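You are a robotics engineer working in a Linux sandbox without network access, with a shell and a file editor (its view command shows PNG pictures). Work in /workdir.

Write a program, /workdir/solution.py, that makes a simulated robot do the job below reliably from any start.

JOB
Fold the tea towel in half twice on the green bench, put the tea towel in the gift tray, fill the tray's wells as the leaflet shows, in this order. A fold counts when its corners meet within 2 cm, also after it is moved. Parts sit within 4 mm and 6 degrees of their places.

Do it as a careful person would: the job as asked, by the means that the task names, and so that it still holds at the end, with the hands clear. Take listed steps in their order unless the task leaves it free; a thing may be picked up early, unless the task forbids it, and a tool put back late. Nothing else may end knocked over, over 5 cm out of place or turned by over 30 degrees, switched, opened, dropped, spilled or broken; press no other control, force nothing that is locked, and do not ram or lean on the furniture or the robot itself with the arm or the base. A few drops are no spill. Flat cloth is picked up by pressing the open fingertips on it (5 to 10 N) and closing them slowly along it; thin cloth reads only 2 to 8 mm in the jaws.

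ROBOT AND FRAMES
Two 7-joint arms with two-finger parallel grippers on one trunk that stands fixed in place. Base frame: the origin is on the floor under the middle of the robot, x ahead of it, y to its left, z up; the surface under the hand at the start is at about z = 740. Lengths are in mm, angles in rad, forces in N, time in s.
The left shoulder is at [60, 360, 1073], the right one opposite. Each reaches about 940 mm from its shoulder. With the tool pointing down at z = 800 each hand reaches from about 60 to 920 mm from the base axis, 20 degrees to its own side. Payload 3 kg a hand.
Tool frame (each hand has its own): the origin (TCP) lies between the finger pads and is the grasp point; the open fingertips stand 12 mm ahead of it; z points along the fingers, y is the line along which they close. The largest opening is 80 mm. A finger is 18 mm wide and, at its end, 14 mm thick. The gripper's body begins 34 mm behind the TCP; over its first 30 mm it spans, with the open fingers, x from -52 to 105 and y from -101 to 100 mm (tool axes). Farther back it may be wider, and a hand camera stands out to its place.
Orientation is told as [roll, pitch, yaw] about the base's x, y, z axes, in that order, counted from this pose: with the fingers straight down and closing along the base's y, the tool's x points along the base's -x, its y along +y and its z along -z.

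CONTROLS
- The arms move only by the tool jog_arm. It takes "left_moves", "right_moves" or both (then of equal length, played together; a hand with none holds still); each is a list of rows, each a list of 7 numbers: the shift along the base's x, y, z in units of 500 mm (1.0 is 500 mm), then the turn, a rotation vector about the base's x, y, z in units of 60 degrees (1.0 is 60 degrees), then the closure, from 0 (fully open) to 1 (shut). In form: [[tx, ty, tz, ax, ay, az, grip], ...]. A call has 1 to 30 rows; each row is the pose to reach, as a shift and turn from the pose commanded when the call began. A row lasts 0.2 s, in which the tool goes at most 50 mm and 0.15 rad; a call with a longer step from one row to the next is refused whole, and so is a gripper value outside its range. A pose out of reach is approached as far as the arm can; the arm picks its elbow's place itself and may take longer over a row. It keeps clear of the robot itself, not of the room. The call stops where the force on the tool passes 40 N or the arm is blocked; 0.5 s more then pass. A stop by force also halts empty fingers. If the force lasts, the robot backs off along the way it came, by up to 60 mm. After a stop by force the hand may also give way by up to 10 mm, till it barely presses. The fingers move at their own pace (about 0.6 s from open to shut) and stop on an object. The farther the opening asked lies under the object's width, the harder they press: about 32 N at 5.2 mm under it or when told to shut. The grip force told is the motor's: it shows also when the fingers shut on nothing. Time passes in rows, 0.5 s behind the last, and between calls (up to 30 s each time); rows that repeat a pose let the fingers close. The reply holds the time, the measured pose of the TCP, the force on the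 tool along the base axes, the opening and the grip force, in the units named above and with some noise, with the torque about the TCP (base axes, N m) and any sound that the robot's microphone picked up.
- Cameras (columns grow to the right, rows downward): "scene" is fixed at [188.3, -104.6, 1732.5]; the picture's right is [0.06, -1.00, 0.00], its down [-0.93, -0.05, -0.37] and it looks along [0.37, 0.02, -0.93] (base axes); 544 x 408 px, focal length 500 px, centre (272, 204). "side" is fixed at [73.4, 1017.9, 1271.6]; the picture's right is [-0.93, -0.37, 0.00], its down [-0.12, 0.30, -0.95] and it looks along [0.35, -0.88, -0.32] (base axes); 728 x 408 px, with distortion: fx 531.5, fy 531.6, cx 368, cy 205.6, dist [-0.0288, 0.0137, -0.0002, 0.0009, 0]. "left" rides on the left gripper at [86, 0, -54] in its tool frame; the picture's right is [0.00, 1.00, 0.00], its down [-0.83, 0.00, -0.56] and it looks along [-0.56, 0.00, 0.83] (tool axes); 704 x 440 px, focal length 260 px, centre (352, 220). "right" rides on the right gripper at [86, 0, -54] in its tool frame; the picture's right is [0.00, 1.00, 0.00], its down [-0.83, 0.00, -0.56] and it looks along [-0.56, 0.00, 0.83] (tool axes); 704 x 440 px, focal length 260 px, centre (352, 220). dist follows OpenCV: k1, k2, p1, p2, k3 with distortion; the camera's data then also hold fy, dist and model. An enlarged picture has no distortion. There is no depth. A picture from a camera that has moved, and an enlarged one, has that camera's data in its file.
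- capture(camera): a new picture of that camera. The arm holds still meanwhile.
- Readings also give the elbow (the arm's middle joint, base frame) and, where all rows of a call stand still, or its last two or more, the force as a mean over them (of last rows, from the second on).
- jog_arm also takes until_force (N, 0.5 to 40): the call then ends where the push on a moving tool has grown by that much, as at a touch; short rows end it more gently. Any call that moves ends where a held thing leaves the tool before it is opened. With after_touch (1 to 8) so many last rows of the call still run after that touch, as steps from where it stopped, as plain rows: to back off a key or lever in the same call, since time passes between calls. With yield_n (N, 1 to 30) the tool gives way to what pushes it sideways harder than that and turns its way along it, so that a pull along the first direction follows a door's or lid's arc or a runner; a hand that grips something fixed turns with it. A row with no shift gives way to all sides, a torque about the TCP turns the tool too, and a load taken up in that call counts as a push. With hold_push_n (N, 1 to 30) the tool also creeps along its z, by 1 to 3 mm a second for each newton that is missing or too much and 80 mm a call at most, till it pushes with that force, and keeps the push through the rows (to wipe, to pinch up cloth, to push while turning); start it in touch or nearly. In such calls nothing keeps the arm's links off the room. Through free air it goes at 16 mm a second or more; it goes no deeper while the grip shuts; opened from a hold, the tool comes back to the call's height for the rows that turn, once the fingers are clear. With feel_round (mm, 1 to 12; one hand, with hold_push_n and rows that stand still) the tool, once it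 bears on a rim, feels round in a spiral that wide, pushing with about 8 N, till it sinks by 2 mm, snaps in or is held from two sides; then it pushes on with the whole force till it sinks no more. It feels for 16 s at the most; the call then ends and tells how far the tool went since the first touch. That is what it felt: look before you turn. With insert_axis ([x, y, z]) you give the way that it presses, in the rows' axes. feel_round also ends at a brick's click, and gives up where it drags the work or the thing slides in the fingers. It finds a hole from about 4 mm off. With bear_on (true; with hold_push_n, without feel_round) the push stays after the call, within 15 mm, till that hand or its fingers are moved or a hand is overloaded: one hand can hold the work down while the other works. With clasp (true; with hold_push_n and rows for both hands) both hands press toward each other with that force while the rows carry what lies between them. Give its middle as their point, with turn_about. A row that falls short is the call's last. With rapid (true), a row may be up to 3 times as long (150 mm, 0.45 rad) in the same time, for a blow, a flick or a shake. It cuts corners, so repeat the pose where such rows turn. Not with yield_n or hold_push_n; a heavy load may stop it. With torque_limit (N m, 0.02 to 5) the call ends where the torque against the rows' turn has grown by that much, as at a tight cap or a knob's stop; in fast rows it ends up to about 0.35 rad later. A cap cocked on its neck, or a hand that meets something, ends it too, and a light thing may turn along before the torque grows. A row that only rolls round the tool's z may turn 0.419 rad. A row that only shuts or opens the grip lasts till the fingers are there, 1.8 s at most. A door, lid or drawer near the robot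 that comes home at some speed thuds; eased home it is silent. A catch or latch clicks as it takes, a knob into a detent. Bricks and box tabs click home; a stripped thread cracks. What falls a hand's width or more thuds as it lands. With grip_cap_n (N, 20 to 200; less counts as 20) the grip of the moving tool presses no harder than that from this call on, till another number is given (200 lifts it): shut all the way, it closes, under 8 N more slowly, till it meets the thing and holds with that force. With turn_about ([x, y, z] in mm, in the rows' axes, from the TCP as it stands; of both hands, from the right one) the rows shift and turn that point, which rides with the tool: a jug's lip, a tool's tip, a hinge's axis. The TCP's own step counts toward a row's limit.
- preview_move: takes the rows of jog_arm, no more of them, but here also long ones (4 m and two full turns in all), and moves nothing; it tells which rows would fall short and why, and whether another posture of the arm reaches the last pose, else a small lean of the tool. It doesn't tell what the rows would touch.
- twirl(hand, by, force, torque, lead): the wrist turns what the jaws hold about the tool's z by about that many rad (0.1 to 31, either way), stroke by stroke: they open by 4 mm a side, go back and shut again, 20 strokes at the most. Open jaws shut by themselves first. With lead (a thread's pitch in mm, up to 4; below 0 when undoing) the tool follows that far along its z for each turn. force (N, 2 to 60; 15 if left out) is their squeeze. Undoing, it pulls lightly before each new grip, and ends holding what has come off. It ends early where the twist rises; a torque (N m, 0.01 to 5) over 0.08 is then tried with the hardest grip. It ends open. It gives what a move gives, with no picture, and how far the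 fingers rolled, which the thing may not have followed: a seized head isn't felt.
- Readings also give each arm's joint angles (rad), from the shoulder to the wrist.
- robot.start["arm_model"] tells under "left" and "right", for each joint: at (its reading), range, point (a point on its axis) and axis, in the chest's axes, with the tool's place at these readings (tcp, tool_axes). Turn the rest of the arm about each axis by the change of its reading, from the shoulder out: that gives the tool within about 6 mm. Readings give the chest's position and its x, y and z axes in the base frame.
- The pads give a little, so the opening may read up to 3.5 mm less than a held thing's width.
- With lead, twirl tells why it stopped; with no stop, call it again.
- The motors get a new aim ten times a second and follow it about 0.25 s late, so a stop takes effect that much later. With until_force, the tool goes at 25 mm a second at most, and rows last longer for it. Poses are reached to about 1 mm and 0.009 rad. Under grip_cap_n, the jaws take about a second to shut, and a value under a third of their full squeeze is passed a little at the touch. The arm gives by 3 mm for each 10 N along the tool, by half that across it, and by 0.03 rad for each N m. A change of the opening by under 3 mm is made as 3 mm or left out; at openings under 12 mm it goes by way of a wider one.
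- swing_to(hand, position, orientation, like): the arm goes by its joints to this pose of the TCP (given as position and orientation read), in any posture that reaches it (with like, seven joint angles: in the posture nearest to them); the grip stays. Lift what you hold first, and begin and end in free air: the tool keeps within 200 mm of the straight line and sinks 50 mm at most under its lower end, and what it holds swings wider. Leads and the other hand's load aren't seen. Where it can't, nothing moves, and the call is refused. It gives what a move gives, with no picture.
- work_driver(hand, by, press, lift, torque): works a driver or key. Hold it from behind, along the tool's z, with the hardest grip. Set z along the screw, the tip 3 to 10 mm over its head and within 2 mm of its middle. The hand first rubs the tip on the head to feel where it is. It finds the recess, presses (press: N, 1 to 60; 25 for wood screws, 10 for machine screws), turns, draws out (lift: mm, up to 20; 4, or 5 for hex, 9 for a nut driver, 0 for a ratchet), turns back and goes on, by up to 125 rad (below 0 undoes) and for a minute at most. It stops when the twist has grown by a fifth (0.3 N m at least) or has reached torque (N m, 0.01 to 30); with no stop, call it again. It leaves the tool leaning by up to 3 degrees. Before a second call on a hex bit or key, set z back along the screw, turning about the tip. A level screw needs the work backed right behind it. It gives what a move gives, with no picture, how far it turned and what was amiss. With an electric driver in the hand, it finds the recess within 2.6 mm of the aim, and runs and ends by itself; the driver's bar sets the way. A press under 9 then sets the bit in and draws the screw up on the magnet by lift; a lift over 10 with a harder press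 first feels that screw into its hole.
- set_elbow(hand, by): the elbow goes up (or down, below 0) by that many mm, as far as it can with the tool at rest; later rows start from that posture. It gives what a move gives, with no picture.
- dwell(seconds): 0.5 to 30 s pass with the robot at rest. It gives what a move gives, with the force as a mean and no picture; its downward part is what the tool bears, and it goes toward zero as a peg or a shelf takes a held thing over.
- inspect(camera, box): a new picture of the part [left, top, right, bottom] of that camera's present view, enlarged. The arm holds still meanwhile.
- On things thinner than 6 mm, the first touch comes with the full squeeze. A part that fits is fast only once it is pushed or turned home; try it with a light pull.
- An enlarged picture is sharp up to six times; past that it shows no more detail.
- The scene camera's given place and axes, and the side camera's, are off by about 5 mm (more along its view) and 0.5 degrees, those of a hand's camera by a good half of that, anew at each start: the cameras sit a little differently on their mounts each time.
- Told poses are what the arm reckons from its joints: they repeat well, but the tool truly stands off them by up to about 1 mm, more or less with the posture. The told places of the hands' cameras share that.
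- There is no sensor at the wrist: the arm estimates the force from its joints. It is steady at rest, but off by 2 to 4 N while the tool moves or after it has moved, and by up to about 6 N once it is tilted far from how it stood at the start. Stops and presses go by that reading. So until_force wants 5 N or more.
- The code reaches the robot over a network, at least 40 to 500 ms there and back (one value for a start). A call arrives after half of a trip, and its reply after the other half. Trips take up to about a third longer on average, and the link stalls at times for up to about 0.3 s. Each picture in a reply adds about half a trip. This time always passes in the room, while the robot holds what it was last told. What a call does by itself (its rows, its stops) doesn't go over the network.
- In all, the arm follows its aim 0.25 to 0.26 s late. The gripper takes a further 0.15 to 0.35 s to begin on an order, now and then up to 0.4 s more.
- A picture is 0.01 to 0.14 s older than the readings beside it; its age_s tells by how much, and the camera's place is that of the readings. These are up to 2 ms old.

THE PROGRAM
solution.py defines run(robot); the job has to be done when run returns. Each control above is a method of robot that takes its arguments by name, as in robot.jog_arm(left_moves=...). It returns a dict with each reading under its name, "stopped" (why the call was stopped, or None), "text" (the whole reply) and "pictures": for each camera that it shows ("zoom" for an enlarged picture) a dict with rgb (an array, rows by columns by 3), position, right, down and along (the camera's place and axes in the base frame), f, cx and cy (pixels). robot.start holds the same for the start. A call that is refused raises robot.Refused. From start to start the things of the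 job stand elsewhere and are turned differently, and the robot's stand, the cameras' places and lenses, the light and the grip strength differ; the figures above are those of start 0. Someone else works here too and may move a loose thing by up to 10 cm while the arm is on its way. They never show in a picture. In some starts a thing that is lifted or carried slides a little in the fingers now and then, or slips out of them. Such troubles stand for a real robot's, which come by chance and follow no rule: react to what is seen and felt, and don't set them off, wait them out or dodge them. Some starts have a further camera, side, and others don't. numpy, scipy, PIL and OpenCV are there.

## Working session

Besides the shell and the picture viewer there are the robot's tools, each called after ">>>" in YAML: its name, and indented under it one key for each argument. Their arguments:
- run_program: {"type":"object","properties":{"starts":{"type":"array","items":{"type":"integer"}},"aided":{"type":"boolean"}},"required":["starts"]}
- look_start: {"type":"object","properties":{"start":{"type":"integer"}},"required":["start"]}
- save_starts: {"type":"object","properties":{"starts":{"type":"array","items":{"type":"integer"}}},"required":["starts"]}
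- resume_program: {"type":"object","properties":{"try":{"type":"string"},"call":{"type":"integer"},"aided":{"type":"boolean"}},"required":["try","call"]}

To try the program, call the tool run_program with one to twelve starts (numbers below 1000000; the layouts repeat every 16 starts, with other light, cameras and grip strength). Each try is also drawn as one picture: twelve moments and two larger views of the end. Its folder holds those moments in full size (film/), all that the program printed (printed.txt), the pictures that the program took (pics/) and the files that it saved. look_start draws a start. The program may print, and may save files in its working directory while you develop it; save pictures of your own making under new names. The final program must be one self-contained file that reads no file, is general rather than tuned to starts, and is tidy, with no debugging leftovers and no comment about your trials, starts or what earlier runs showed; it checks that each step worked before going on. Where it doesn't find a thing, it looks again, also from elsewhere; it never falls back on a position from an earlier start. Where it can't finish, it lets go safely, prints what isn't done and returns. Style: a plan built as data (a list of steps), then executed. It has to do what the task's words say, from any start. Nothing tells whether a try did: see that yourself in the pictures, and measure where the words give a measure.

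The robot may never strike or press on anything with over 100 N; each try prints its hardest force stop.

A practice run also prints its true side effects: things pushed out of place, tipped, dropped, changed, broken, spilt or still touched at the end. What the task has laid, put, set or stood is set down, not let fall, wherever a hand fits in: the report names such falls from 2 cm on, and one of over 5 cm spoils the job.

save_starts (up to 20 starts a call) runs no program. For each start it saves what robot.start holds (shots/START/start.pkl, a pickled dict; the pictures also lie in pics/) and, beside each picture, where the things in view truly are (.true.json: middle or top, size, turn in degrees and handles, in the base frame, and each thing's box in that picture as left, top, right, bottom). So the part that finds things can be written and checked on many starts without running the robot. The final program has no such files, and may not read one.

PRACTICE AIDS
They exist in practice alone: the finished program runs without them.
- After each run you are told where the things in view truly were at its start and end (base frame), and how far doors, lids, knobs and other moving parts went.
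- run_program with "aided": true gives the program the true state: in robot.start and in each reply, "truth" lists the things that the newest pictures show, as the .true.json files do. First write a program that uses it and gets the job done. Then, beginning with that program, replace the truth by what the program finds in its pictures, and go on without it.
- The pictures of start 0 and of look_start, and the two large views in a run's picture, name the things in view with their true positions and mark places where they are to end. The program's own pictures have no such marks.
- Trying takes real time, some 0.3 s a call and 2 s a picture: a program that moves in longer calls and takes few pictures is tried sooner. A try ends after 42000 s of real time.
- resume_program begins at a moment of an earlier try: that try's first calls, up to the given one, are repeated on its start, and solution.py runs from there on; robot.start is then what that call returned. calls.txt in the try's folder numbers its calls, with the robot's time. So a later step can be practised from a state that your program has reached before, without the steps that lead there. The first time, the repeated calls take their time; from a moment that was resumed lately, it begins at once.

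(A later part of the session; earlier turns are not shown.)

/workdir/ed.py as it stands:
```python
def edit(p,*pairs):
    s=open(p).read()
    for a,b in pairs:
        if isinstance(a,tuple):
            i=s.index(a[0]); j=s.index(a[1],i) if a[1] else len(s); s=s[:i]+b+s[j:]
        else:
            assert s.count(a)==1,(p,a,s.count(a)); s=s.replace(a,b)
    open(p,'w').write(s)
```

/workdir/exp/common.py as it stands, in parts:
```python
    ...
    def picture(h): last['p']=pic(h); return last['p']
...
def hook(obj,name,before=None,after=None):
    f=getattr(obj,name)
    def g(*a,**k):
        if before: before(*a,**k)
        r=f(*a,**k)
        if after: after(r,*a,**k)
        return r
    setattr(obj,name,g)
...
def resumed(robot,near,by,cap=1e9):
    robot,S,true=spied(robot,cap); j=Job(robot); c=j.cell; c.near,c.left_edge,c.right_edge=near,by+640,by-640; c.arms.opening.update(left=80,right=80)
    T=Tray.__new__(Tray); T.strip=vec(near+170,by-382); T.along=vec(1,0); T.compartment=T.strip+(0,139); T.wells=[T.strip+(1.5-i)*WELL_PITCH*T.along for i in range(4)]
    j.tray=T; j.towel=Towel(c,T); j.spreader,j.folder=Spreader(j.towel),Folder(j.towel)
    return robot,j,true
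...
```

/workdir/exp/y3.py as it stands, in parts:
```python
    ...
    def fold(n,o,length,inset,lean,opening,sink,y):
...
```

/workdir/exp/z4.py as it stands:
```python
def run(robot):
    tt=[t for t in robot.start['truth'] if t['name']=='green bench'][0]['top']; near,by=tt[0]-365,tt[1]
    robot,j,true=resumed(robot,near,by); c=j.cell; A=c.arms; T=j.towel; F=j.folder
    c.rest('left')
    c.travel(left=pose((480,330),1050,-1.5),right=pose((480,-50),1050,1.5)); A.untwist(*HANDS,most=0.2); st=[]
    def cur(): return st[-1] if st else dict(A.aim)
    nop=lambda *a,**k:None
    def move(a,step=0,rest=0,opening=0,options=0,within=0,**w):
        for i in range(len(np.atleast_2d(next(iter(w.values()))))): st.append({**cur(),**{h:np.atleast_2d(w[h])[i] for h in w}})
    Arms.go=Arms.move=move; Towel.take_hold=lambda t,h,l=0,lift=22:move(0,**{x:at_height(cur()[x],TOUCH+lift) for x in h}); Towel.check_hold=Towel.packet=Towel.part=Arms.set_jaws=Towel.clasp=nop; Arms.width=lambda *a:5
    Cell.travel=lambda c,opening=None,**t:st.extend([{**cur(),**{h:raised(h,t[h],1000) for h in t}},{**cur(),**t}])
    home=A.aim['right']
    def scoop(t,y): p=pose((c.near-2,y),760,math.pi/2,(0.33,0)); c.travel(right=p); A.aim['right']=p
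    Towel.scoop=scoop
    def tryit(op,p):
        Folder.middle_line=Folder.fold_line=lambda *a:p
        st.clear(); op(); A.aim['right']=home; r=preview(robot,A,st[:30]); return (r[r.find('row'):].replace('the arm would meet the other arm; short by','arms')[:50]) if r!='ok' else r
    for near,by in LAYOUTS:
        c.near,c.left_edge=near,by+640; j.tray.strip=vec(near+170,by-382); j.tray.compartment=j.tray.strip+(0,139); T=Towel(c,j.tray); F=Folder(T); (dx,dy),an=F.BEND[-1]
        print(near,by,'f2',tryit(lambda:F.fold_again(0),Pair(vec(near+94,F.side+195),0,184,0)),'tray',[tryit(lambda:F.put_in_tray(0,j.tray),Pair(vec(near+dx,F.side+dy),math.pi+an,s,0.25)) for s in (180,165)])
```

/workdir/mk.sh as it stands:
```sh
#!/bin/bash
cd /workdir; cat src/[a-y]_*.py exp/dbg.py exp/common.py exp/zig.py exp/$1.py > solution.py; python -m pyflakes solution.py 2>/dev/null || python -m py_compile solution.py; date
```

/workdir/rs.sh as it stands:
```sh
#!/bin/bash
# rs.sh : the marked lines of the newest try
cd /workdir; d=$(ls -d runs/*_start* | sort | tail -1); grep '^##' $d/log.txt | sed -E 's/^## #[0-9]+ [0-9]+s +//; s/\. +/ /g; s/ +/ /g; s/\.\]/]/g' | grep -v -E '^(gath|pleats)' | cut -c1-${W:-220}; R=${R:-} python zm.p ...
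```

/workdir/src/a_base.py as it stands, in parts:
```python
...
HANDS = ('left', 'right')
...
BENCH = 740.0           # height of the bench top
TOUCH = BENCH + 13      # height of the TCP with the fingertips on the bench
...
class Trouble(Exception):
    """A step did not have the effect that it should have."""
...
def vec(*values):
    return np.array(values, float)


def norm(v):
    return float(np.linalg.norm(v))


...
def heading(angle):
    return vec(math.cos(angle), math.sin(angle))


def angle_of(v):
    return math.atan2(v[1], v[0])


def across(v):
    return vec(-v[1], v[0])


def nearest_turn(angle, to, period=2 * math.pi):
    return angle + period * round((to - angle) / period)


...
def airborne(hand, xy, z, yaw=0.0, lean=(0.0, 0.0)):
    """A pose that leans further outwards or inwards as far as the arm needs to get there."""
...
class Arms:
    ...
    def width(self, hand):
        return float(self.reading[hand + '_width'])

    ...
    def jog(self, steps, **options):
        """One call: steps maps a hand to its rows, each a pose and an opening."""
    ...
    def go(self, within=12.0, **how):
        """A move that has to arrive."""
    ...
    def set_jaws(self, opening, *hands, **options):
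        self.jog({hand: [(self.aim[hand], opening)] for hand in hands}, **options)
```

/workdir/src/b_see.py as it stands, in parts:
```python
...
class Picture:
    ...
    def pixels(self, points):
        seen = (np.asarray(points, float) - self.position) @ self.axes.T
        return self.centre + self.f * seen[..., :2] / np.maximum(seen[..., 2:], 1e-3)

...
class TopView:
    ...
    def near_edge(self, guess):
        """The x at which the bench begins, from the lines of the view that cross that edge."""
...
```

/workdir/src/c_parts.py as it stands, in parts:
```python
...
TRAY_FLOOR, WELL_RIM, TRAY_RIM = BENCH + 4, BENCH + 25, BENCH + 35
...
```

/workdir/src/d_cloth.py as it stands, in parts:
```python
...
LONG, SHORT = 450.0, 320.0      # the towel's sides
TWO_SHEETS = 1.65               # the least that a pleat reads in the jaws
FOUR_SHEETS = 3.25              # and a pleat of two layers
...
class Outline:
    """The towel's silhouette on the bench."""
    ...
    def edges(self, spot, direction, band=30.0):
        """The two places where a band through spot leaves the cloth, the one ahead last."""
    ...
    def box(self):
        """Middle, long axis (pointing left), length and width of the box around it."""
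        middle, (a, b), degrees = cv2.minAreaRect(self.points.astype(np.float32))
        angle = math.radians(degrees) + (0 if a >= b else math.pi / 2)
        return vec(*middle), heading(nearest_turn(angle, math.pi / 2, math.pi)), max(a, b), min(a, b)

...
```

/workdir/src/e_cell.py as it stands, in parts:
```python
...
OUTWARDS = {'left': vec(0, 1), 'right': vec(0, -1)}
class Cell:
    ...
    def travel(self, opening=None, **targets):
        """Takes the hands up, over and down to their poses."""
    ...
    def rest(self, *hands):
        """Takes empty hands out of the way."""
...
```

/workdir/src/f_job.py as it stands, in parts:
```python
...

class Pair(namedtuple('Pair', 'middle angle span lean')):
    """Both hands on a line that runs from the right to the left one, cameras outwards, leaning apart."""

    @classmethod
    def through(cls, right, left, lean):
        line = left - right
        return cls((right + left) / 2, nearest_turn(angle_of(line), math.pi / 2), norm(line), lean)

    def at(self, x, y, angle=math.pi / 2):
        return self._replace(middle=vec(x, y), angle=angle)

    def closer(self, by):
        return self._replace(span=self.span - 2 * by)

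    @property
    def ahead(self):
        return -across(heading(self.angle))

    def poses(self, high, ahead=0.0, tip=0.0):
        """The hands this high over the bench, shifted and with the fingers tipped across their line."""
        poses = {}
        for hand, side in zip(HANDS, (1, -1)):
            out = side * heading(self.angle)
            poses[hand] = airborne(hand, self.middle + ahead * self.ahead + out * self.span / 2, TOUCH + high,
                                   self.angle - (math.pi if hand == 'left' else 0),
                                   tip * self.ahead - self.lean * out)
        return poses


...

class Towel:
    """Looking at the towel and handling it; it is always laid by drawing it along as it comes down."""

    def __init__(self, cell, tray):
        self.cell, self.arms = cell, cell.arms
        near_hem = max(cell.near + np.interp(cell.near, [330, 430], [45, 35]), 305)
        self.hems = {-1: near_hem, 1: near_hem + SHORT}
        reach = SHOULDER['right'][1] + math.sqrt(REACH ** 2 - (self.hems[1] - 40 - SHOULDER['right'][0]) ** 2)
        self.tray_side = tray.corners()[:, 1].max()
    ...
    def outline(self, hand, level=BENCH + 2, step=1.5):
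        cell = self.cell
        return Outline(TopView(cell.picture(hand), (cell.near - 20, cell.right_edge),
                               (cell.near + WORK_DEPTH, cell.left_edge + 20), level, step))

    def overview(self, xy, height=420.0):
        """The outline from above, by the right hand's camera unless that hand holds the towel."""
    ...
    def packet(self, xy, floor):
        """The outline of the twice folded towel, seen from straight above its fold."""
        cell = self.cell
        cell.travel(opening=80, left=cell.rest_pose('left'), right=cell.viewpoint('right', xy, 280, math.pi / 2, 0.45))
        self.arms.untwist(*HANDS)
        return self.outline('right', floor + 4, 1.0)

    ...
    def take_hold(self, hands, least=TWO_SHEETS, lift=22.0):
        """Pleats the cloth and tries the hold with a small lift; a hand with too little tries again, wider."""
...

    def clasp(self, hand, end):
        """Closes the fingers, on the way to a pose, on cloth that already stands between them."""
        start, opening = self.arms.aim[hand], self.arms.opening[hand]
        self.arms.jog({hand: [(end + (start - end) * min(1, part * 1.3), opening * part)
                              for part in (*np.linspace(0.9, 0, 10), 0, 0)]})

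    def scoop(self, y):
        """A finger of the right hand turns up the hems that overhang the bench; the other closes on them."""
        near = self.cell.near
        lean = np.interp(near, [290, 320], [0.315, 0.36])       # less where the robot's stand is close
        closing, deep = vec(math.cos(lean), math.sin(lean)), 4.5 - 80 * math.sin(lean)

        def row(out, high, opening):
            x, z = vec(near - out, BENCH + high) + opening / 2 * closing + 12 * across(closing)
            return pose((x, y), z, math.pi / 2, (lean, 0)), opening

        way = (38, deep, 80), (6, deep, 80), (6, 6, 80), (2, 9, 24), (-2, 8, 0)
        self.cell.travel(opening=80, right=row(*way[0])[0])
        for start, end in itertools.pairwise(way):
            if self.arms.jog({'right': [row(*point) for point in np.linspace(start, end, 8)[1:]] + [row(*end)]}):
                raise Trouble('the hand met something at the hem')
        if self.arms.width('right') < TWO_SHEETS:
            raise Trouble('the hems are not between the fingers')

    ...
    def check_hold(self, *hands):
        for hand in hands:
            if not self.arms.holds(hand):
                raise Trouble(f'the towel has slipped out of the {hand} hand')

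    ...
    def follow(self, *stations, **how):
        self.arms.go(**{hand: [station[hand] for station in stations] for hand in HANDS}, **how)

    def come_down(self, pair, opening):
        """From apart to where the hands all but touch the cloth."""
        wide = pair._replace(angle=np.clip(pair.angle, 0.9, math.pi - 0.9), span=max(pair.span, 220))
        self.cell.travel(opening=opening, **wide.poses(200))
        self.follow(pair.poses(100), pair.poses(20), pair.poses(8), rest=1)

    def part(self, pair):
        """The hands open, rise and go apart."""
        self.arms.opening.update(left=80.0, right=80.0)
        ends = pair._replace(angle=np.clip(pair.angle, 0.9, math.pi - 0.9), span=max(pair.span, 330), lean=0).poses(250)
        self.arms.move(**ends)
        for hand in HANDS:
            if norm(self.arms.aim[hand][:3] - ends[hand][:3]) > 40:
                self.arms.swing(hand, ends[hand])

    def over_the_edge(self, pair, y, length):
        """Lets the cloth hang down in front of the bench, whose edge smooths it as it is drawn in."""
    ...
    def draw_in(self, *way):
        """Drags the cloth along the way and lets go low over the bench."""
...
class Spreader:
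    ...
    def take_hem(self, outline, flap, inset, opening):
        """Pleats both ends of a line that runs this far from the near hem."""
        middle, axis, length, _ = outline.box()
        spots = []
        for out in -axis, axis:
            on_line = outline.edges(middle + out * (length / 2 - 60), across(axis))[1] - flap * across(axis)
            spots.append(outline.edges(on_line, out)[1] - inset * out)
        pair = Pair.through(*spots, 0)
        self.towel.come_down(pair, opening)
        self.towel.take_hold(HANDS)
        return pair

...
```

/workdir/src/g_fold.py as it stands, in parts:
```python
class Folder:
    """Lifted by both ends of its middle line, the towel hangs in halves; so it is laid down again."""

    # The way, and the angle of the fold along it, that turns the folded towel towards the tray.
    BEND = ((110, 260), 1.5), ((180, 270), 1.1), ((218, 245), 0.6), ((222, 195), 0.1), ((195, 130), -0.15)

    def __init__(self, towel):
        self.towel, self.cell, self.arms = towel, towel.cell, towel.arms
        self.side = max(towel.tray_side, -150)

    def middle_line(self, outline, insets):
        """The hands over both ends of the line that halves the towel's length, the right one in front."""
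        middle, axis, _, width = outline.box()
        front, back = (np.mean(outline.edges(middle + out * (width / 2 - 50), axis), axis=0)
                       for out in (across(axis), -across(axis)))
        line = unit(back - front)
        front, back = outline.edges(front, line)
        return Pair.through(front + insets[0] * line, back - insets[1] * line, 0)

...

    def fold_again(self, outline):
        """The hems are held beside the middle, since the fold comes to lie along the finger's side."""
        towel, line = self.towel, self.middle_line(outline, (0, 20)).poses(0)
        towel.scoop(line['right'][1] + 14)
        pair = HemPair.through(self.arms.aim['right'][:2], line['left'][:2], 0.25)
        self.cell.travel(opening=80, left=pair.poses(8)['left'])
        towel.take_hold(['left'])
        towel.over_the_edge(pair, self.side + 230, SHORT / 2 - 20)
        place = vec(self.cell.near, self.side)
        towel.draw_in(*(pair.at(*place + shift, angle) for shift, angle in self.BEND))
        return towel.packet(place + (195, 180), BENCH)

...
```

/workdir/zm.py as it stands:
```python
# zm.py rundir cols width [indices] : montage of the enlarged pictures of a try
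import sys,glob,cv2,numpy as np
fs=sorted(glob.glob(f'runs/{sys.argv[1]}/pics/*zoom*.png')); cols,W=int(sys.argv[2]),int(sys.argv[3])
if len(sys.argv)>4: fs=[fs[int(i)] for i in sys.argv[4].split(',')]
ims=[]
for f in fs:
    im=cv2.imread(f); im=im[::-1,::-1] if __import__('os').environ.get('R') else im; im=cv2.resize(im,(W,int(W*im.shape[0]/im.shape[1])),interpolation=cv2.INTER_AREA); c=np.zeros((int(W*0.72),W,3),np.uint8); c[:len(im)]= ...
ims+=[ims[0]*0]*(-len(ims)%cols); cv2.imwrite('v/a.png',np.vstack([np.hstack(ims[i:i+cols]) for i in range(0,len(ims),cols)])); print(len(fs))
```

```bash
cd /workdir; cp -r src old/src_128; python - <<'E'
from ed import edit
s=open('src/f_job.py').read()
a=s.index('class Pair('); b=s.index('class Towel:')
s=s[:a]+'''class Pair(namedtuple('Pair', 'middle angle span lean at_hem')):
    """Both hands on a line that runs from the right to the left one, leaning apart.

    Their jaws close across that line, except those of a hand that holds the hems by their faces.
    """

    @classmethod
    def through(cls, right, left, lean=0.0, at_hem=None):
        line = left - right
        return cls((right + left) / 2, nearest_turn(angle_of(line), math.pi / 2), norm(line), lean, at_hem)

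    def at(self, x, y, angle=math.pi / 2):
        return self._replace(middle=vec(x, y), angle=angle)

    def hem_at(self, x, y, angle):
        return self.at(*vec(x, y) - self.at(0, 0, angle).spot(self.at_hem), angle)

    def spot(self, hand):
        return self.middle + OUTWARDS[hand][1] * heading(self.angle) * self.span / 2

    def apart(self, span):
        """Side by side, as the hands come and go."""
        return self._replace(angle=np.clip(self.angle, 0.9, math.pi - 0.9), span=max(self.span, span), lean=0, at_hem=None)

    def poses(self, high, ahead=0.0, tip=0.0):
        """The hands this high over the bench, shifted and with the fingers tipped across their line."""
        poses, forwards = {}, -across(heading(self.angle))
        for hand, side in zip(HANDS, (1, -1)):
            z, yaw, lean = TOUCH + high, self.angle - (math.pi if hand == 'left' else 0), self.lean
            if hand == self.at_hem:
                aloft = np.interp(high, [17, 35], [0, 1])
                z, yaw, lean = z + 15 * aloft, yaw - side * math.pi / 2, 0.3 + 0.3 * aloft
            poses[hand] = airborne(hand, self.spot(hand) + ahead * forwards, z, yaw,
                                   tip * forwards - side * lean * heading(self.angle))
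        return poses


'''+s[b:]
a=s.index('    def clasp('); b=s.index('    def scoop(')
s=s[:a]+s[b:]
open('src/f_job.py','w').write(s)
edit('src/f_job.py',("def scoop(self, y):","def scoop(self, hand, y):"),("A finger of the right hand turns up","One finger turns up"),
("lean = np.interp(near, [290, 320], [0.315, 0.36])       # less","lean = np.interp(near, [240, 320], [0.285, 0.36])       # less"),("4.5 - 80","3.5 - 80"),
("z, math.pi / 2, (lean, 0)), opening","z, -OUTWARDS[hand][1] * math.pi / 2, (lean, 0)), opening"),
("self.cell.travel(opening=80, right=row(*way[0])[0])","self.cell.travel(opening=80, **{hand: row(*way[0])[0]})"),("self.arms.jog({'right': [row(","self.arms.jog({hand: [row("),
("if self.arms.width('right') < TWO_SHEETS:\n            raise Trouble('the hems","if self.arms.width(hand) < TWO_SHEETS:\n            raise Trouble('the hems"),
("""        wide = pair._replace(angle=np.clip(pair.angle, 0.9, math.pi - 0.9), span=max(pair.span, 220))
        self.cell.travel(opening=opening, **wide.poses(200))""","""        self.cell.travel(opening=opening, **pair.apart(220).poses(200))"""),
("pair._replace(angle=np.clip(pair.angle, 0.9, math.pi - 0.9), span=max(pair.span, 330), lean=0).poses(250)","pair.apart(330).poses(250)"),
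("Pair.through(*spots, 0)","Pair.through(*spots)"),
("        return self.outline('right', floor + 4, 1.0)","        return Outline(self.outline('right', floor + 4, 1.0).view, cell.near + 3)"))
s=open('src/g_fold.py').read()
s=s[:s.index('    def fold_again')]+'''    def take_ends(self, at_hem, y, spot, opening, least):
        """One hand takes the overhanging hems at this y, the other a pleat at the first fold."""
        other = HANDS[at_hem == 'left']
        self.towel.scoop(at_hem, y)
        pair = Pair.through(**{at_hem: self.arms.aim[at_hem][:2], other: spot}, lean=0.25, at_hem=at_hem)
        self.cell.travel(opening=opening, **{other: pair.poses(8)[other]})
        self.towel.take_hold([other], least)
        return pair

    def fold_again(self, outline):
        """The hems are held beside the middle, since the fold comes to lie along the finger's side."""
        towel, line = self.towel, self.middle_line(outline, (0, 20))
        pair = self.take_ends('right', line.spot('right')[1] + 14, line.spot('left'), 80, TWO_SHEETS)
        bend = [pair.hem_at(self.cell.near + x, self.side + y, angle) for x, y, angle in self.BEND]
        towel.over_the_edge(pair, bend[0].middle[1], SHORT / 2 - 20)
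        towel.draw_in(*bend)
        return towel.packet(bend[-1].middle + (10, 55), BENCH)

    def put_in_tray(self, outline, tray):
        """Takes it by both ends of the fold and draws it in over the tray's wall."""
        towel, (middle, axis, _, _) = self.towel, outline.box()
        axis = axis * math.copysign(1, axis[0])
        front, back = (outline.edges(middle + along * axis, across(axis))[0] for along in (-55, 80))
        y = front[1] + (self.cell.near - 10 - front[0]) * axis[1] / axis[0]
        self.cell.rest('right')
        pair = self.take_ends('left', y + 18, outline.edges(back + 25 * across(axis), axis)[1] - 20 * axis, 60, FOUR_SHEETS)
        end = pair.hem_at(*tray.compartment - 95 * tray.along - 62 * across(tray.along), angle_of(tray.along) + math.pi + 0.14)
        towel.follow(pair.poses(65, -15), end.at(end.middle[0], end.middle[1] + 130, end.angle).poses(65, 0, 0.2),
                     end.poses(50, 30, 0.2), end.poses(24, 0, 0.1), step=20, within=20)
        towel.check_hold(*HANDS)
        self.arms.set_jaws(34, *HANDS)
        towel.follow(end.poses(30, -10, 0.1), end.poses(110, -10), step=30, within=40)
        towel.part(end)
        return towel.packet(tray.compartment, TRAY_FLOOR)
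'''
open('src/g_fold.py','w').write(s)
edit('src/g_fold.py',("""    # The way, and the angle of the fold along it, that turns the folded towel towards the tray.
    BEND = ((110, 260), 1.5), ((180, 270), 1.1), ((218, 245), 0.6), ((222, 195), 0.1), ((195, 130), -0.15)""",
"""    # The hems' way in from the bench's edge and back to it, with the angle of the second fold.
    BEND = (100, 380, 1.5), (135, 372, 1.0), (140, 335, 0.4), (115, 275, -0.2), (55, 195, -0.35), (-2, 125, -0.25)"""),("back - insets[1] * line, 0)","back - insets[1] * line)"))
open('exp/z5.py','w').write('''
def run(robot):
    robot,j,true=resumed(robot,380,0); T=j.towel; c=j.cell; A=c.arms; E=380; F=j.folder; robot.order=[1,2,3,0]
    def st(tag,o=None):
        q=robot.cor[robot.order]; ax=vec(1,0) if o is None else o.box()[1]*np.sign(o.box()[1][0]); d=(q-q[3])[:,:2]
        print(tag,'y',d@across(ax),'x',d@ax,'z',q[:,2]-740,true(gap)[:7],o and (np.round(o.box()[2:]),np.round(o.box()[0]),round(angle_of(ax),2),q[3,:2]),[A.width(h) for h in HANDS])
        if o: u,v=c.picture('right').pixels([*o.middle,745]); robot.inspect(camera='right',box=[int(u-170),max(0,int(v-122)),int(u+170),min(439,int(v+122))])
    try:
        if A.width('left')<20:
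            A.opening.update(left=0,right=0); pair=Pair.through(A.aim['right'][:2],A.aim['left'][:2])
            T.draw_in(pair.at(E+191,55)); o=Outline(T.overview(vec(E+200,55)).view,E+3); print(o.box(),o.view.near_edge(E))
            hook(Towel,'check_hold',before=lambda *a:st(' held'))
            o=F.fold_again(o)
        else: o=T.packet(vec(E+100,20),BENCH)
        st('fold',o); st('tray',F.put_in_tray(o,j.tray))
    except Exception: print('CRASH',traceback.format_exc()[-340:])
''')
E
./mk.sh z5
```

```text
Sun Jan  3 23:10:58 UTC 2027
```

>>> resume_program:
  try: "081_start56"
  call: 244
  aided: true

```text
start 56: the program ran to its end; ended at 741 s after 53 calls; force stops 0; side effects: none; picture: runs/129_start56/film.png
truly, at the start (base frame, mm): tea towel middle [589.0, 253.0, 759.0], its own corners [[551.0, 177.0, 741.0], [627.0, 156.0, 741.0], [574.0, 331.0, 741.0], [508.0, 360.0, 741.0]], 26% lying open; green bench top [745.0, 0.0, 740.0], turned 90.0 degrees; gift tray top [550.0, -243.0, 744.0], turned 90.0 degrees; copper cup middle [661.0, -60.0, 770.0], turned 137.0 degrees; copper cup middle [758.0, -225.0, 770.0], turned -139.0 degrees; tea tin middle [805.0, -10.0, 775.0], turned 116.0 degrees; pocket flask middle [778.0, -418.0, 820.0], turned 134.0 degrees; gift tray middle [550.0, -280.0, 757.0], turned -90.0 degrees; gift leaflet middle [988.0, -21.0, 873.0], turned -88.0 degrees
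truly, at the end (base frame, mm): tea towel middle [556.0, -253.0, 749.0], its own corners [[451.0, -186.0, 752.0], [448.0, -165.0, 745.0], [449.0, -165.0, 751.0], [453.0, -170.0, 752.0]], 26% lying open; green bench top [745.0, 0.0, 740.0], turned 90.0 degrees; gift tray top [550.0, -243.0, 744.0], turned 90.0 degrees; copper cup middle [758.0, -225.0, 770.0], turned -139.0 degrees; pocket flask middle [440.0, -567.0, 820.0], turned 133.0 degrees; gift tray middle [550.0, -280.0, 757.0], turned -90.0 degrees
```

```bash
cd /workdir; W=400 ./rs.sh 2 500
```

```text
(([485.2, 52.2]), ([0., 1]), 331.5, 202.5) 371.3320895522388
held y [22 16 17 0] x [31 17 14 0] z [54 47 77 95] GAP 56 None [3.4, 2.7]
held y [-4 3 5 0] x [ 8 11 6 0] z [1 2 4 8] GAP 13 None [3.8, 2.7]
fold y [0.6 8 9.1 0 ] x [7 8.4 4.1 0 ] z [1 3 4 7] GAP 12 (([225., 173]), ([475., 6]), -0.22, ([370., 103])) [79.8, 79.8]
held y [18 18 13 0] x [-5 -4 0 0] z [ 5 11 12 13] GAP 20 None [2.7, 7.6]
tray y [20.9 20.9 16.1 0 ] x [-3.7 -2.7 1.5 0 ] z [ 5 11 12 12] GAP 22 (([241., 176]), ([ 561., -247]), -0.03, ([ 451., -186])) [79.4, 80.2]
23:20:06
```

View /workdir/v/a.png

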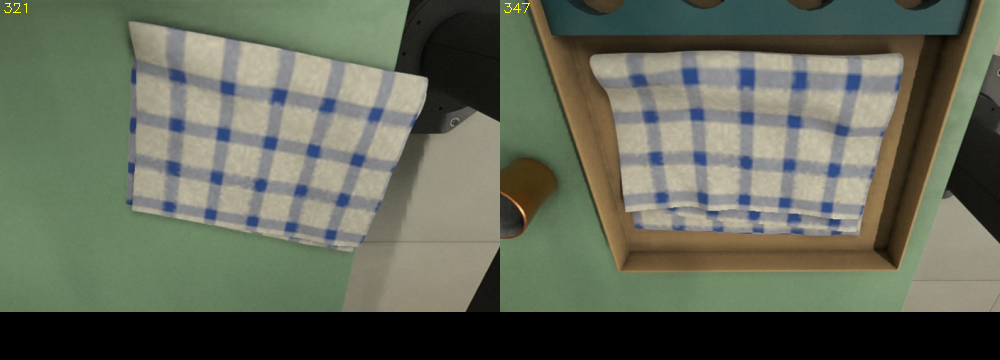

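```bash
cd /workdir && ls && wc -l src/*.py && cat src/a_base.py src/g_fold.py
```

```text
__pycache__
circ.py
cl.py
common.py
cv_.py
cz.py
data
dev.py
ed.py
exp
fk.py
fl.py
fs.sh
k2.py
kin.py
lay.py
lg.sh
lk.py
lk2.py
ln.sh
mk.sh
mock.py
old
pics
pl.py
pv.sh
raw.py
rs.sh
runs
sh.py
shots
show.sh
solution.py
src
start0
th.py
tp.py
tq.py
tq2.py
tv.py
tw.py
two.sh
uc.py
up.py
v
views.py
zm.py
  232 src/a_base.py
  150 src/b_see.py
  117 src/c_parts.py
  115 src/d_cloth.py
   56 src/e_cell.py
  532 src/f_job.py
   65 src/g_fold.py
  220 src/h_pack.py
  117 src/i_plan.py
 1604 total
"""Fold the tea towel twice, lay it in the gift tray and fill the tray's wells.

Lengths are in mm and angles in rad, in the base frame.  A pose is the vector
[x, y, z, yaw, lean_x, lean_y]: the hand is turned by yaw about the vertical
and its fingers then swing from straight down towards (lean_x, lean_y).
"""
import contextlib
import functools
import itertools
import math
from collections import Counter, namedtuple

import cv2
import numpy as np
from scipy import ndimage, optimize, signal, sparse, stats
from scipy.sparse.csgraph import dijkstra
from scipy.spatial.transform import Rotation

HANDS = ('left', 'right')
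SHOULDER = {'left': np.array([60.0, 360.0]), 'right': np.array([60.0, -360.0])}
BENCH = 740.0           # height of the bench top
TOUCH = BENCH + 13      # height of the TCP with the fingertips on the bench
REACH = 765.0           # from the shoulder, fingers straight down on the bench
WRIST_TRAVEL = 2.65     # to either side of its middle
FINGERS_DOWN = np.diag([-1.0, 1.0, -1.0])


class Trouble(Exception):
    """A step did not have the effect that it should have."""


# ---------------------------------------------------------------- geometry

def vec(*values):
    return np.array(values, float)


def norm(v):
    return float(np.linalg.norm(v))


def unit(v):
    return np.asarray(v, float) / max(norm(v), 1e-9)


def heading(angle):
    return vec(math.cos(angle), math.sin(angle))


def angle_of(v):
    return math.atan2(v[1], v[0])


def across(v):
    return vec(-v[1], v[0])


def nearest_turn(angle, to, period=2 * math.pi):
    return angle + period * round((to - angle) / period)


def pose(xy, z, yaw=0.0, lean=(0.0, 0.0)):
    return vec(xy[0], xy[1], z, yaw, lean[0], lean[1])


def shifted(p, dx=0.0, dy=0.0, dz=0.0):
    return p + vec(dx, dy, dz, 0, 0, 0)


def at_height(p, z):
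    return shifted(p, dz=z - p[2])


def tool_axes(p):
    turn = Rotation.from_rotvec([p[5], -p[4], 0]) * Rotation.from_rotvec([0, 0, p[3]])
    return turn.as_matrix() @ FINGERS_DOWN


def read_axes(orientation):
    return Rotation.from_euler('xyz', orientation).as_matrix() @ FINGERS_DOWN


def reach_limits(z):
    """How near to and far from its shoulder a hand gets at this height, fingers straight down."""
    return (np.interp(z, [760, 830, 980, 1100], [250, 325, 325, 200]),
            np.interp(z, [900, 1100, 1250, 1350], [REACH, 735, 665, 595]))


def within_reach(hand, p):
    out = p[:2] - SHOULDER[hand]
    nearest, farthest = reach_limits(p[2])
    return nearest - 25 < norm(out) - 170 * p[4:] @ unit(out) < farthest + 5


def airborne(hand, xy, z, yaw=0.0, lean=(0.0, 0.0)):
    """A pose that leans further outwards or inwards as far as the arm needs to get there."""
    out = np.asarray(xy, float) - SHOULDER[hand]
    wrist = norm(out) - 200 * unit(out) @ lean
    more = np.clip((wrist - np.clip(wrist, *reach_limits(z))) / 200, -0.5, 0.7)
    most = np.interp(norm(out), [290, 560, 800], [0.05, 0.42, 1.2]) + max(0.0, z - 770) / 600
    return pose(xy, z, yaw, lean + unit(out) * min(more, most - unit(out) @ lean))


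def raised(hand, p, z):
    return airborne(hand, p[:2], z, p[3], p[4:])


def easy_yaw(hand, xy):
    """The yaw that has the wrist in the middle of its travel."""
    return angle_of(np.asarray(xy)[:2] - SHOULDER[hand]) + (-0.785 if hand == 'left' else 0.785)


# ---------------------------------------------------------------- the robot

def rows_for(change, step):
    """How many rows a change of pose takes."""
    return math.ceil(max(norm(change[:3]) / step, (abs(change[3]) + norm(change[4:])) / 0.14, 1) - 1e-6)


class Arms:
    """Moves the hands along poses and keeps their latest readings."""

    def __init__(self, robot):
        self.robot = robot
        self.reading = dict(robot.start)
        self.aim = {hand: pose((0, 0), 0) for hand in HANDS}
        self.aim = {hand: self.measured(hand) for hand in HANDS}
        self.opening = {hand: 80.0 if self.width(hand) > 40 else 0.0 for hand in HANDS}

    def width(self, hand):
        return float(self.reading[hand + '_width'])

    def holds(self, hand):
        return self.opening[hand] == 0 and self.width(hand) > 0.6

    def force(self, hand):
        return np.array(self.reading[hand + '_ft_force'], float)

    def measured(self, hand):
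        axes = read_axes(self.reading[hand + '_orientation'])
        lean = unit(axes[:2, 2]) * math.acos(min(1.0, -axes[2, 2]))
        rest = Rotation.from_rotvec([-lean[1], lean[0], 0]).as_matrix() @ axes
        yaw = nearest_turn(angle_of(-rest[:2, 0]), self.aim[hand][3])
        return vec(*self.reading[hand + '_position'], yaw, *lean)

    def jog(self, steps, **options):
        """One call: steps maps a hand to its rows, each a pose and an opening."""
        moves = {}
        for hand, rows in steps.items():
            start = self.aim[hand]
            back = tool_axes(start).T
            moves[hand + '_moves'] = [
                [*map(float, (p[:3] - start[:3]) / 500),
                 *map(float, Rotation.from_matrix(tool_axes(p) @ back).as_rotvec() / (math.pi / 3)),
                 float(np.clip(1 - opening / 80, 0, 1))]
                for p, opening in rows]
        reply = self.robot.jog_arm(**moves, **options)
        self.reading.update(reply)
        cut_short = reply['stopped'] or 'hold_push_n' in options or 'out of reach' in reply['text']
        for hand, rows in steps.items():
            self.aim[hand], self.opening[hand] = rows[-1][0].copy(), rows[-1][1]
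            here = self.measured(hand)
            if 'hold_push_n' in options:
                self.aim[hand] = shifted(here, dz=-0.3 * max(0.0, self.force(hand)[2]))
            elif cut_short or norm(here[:3] - self.aim[hand][:3]) > 8:
                self.aim[hand] = here
        return reply['stopped']

    def move(self, step=45.0, rest=0, opening=None, options=None, **ways):
        """Takes each named hand through its poses, together; tells what stopped them."""
        ways = {hand: [self.aim[hand], *np.atleast_2d(way)] for hand, way in ways.items()}
        rows = {hand: [] for hand in ways}
        for leg in range(1, len(next(iter(ways.values())))):
            spans = [way[leg] - way[leg - 1] for way in ways.values()]
            count = max(rows_for(span, step) for span in spans)
            for hand, span in zip(ways, spans):
                rows[hand] += [ways[hand][leg - 1] + span * (i + 1) / count for i in range(count)]
        for hand in rows:
            width = self.opening[hand] if opening is None else opening
            rows[hand] = [(p, width) for p in rows[hand] + rows[hand][-1:] * rest]
        while any(rows.values()):
            count = min(30, *(self.rows_in_one_call(hand, rows[hand]) for hand in rows))
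            stopped = self.jog({hand: rows[hand][:count] for hand in rows}, **(options or {}))
            if stopped:
                return stopped
            rows = {hand: rows[hand][count:] for hand in rows}
            if any(left and rows_for(left[0][0] - self.aim[hand], 49) > 1 for hand, left in rows.items()):
                return 'out of reach'
        return None

    def rows_in_one_call(self, hand, rows):
        turned = [abs(p[3] - self.aim[hand][3]) > 2.6 for p, _ in rows]
        return turned.index(True) if any(turned) else len(rows)

    def go(self, within=12.0, **how):
        """A move that has to arrive."""
        stopped = self.move(**how)
        for hand in HANDS:
            if hand in how:
                miss = norm(self.measured(hand)[:3] - np.atleast_2d(how[hand])[-1][:3])
                if miss > within:
                    raise Trouble(f'the {hand} hand stayed {miss:.0f} mm short: {stopped}')

    def rise(self, by, *hands):
        self.move(**{hand: raised(hand, self.aim[hand], self.aim[hand][2] + by) for hand in hands})

    def swing(self, hand, target):
        """Goes by the joints to a pose in free air, into the posture with the elbow straight up."""
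        orientation = Rotation.from_matrix(tool_axes(target) @ FINGERS_DOWN).as_euler('xyz')
        mirror, bearing = -1 if hand == 'left' else 1, angle_of(target[:2] - SHOULDER[hand])
        with contextlib.suppress(self.robot.Refused):
            self.reading.update(self.robot.swing_to(
                hand=hand, position=target[:3].tolist(), orientation=orientation.tolist(),
                like=[mirror * bearing, -0.2, 0, 2.2, 0, 1.1, float(mirror * (bearing - target[3]))]))
            self.aim[hand] = target.copy()
            self.aim[hand] = self.measured(hand)

    def untwist(self, *hands, most=0.6):
        """Brings back elbows that have wandered round to the side; the hands have to be in free air."""
        for hand in hands:
            if abs(self.reading[hand + '_joint angles'][2]) > most:
                self.swing(hand, self.aim[hand])

    def raise_elbows(self, *hands):
        """Does the same for elbows that have only begun to wander, with the hands at rest."""
        for hand in hands:
            if abs(self.reading[hand + '_joint angles'][2]) > 0.25:
                with contextlib.suppress(self.robot.Refused):
                    self.reading.update(self.robot.set_elbow(hand=hand, by=200))

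    def set_jaws(self, opening, *hands, **options):
        self.jog({hand: [(self.aim[hand], opening)] for hand in hands}, **options)


class Folder:
    """Lifted by both ends of its middle line, the towel hangs in halves; so it is laid down again."""

    # The hems' way in from the bench's edge and back to it, with the angle of the second fold.
    BEND = (100, 380, 1.5), (135, 372, 1.0), (140, 335, 0.4), (115, 275, -0.2), (55, 195, -0.35), (-2, 125, -0.25)

    def __init__(self, towel):
        self.towel, self.cell, self.arms = towel, towel.cell, towel.arms
        self.side = max(towel.tray_side, -150)

    def middle_line(self, outline, insets):
        """The hands over both ends of the line that halves the towel's length, the right one in front."""
        middle, axis, _, width = outline.box()
        front, back = (np.mean(outline.edges(middle + out * (width / 2 - 50), axis), axis=0)
                       for out in (across(axis), -across(axis)))
        line = unit(back - front)
        front, back = outline.edges(front, line)
        return Pair.through(front + insets[0] * line, back - insets[1] * line)

    def fold_once(self, outline):
        """It is left with both hems a little over the bench's edge."""
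        towel, pair = self.towel, self.middle_line(outline, (24, 24))
        near = self.cell.near = outline.view.near_edge(self.cell.near)
        towel.come_down(pair, 40)
        towel.take_hold(HANDS)
        towel.over_the_edge(pair, self.side + 195, LONG / 2 - 13)
        towel.draw_in(pair.at(near + 191, self.side + 195))
        return Outline(towel.overview(vec(near + 200, self.side + 195)).view, near + 3)

    def take_ends(self, at_hem, y, spot, opening, least):
        """One hand takes the overhanging hems at this y, the other a pleat at the first fold."""
        other = HANDS[at_hem == 'left']
        self.towel.scoop(at_hem, y)
        pair = Pair.through(**{at_hem: self.arms.aim[at_hem][:2], other: spot}, lean=0.25, at_hem=at_hem)
        self.cell.travel(opening=opening, **{other: pair.poses(8)[other]})
        self.towel.take_hold([other], least)
        return pair

    def fold_again(self, outline):
        """The hems are held beside the middle, since the fold comes to lie along the finger's side."""
        towel, line = self.towel, self.middle_line(outline, (0, 20))
        pair = self.take_ends('right', line.spot('right')[1] + 14, line.spot('left'), 80, TWO_SHEETS)
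        bend = [pair.hem_at(self.cell.near + x, self.side + y, angle) for x, y, angle in self.BEND]
        towel.over_the_edge(pair, bend[0].middle[1], SHORT / 2 - 20)
        towel.draw_in(*bend)
        return towel.packet(bend[-1].middle + (10, 55), BENCH)

    def put_in_tray(self, outline, tray):
        """Takes it by both ends of the fold and draws it in over the tray's wall."""
        towel, (middle, axis, _, _) = self.towel, outline.box()
        axis = axis * math.copysign(1, axis[0])
        front, back = (outline.edges(middle + along * axis, across(axis))[0] for along in (-55, 80))
        y = front[1] + (self.cell.near - 10 - front[0]) * axis[1] / axis[0]
        self.cell.rest('right')
        pair = self.take_ends('left', y + 18, outline.edges(back + 25 * across(axis), axis)[1] - 20 * axis, 60, FOUR_SHEETS)
        end = pair.hem_at(*tray.compartment - 95 * tray.along - 62 * across(tray.along), angle_of(tray.along) + math.pi + 0.14)
        towel.follow(pair.poses(65, -15), end.at(end.middle[0], end.middle[1] + 130, end.angle).poses(65, 0, 0.2),
                     end.poses(50, 30, 0.2), end.poses(24, 0, 0.1), step=20, within=20)
        towel.check_hold(*HANDS)
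        self.arms.set_jaws(34, *HANDS)
        towel.follow(end.poses(30, -10, 0.1), end.poses(110, -10), step=30, within=40)
        towel.part(end)
        return towel.packet(tray.compartment, TRAY_FLOOR)
```

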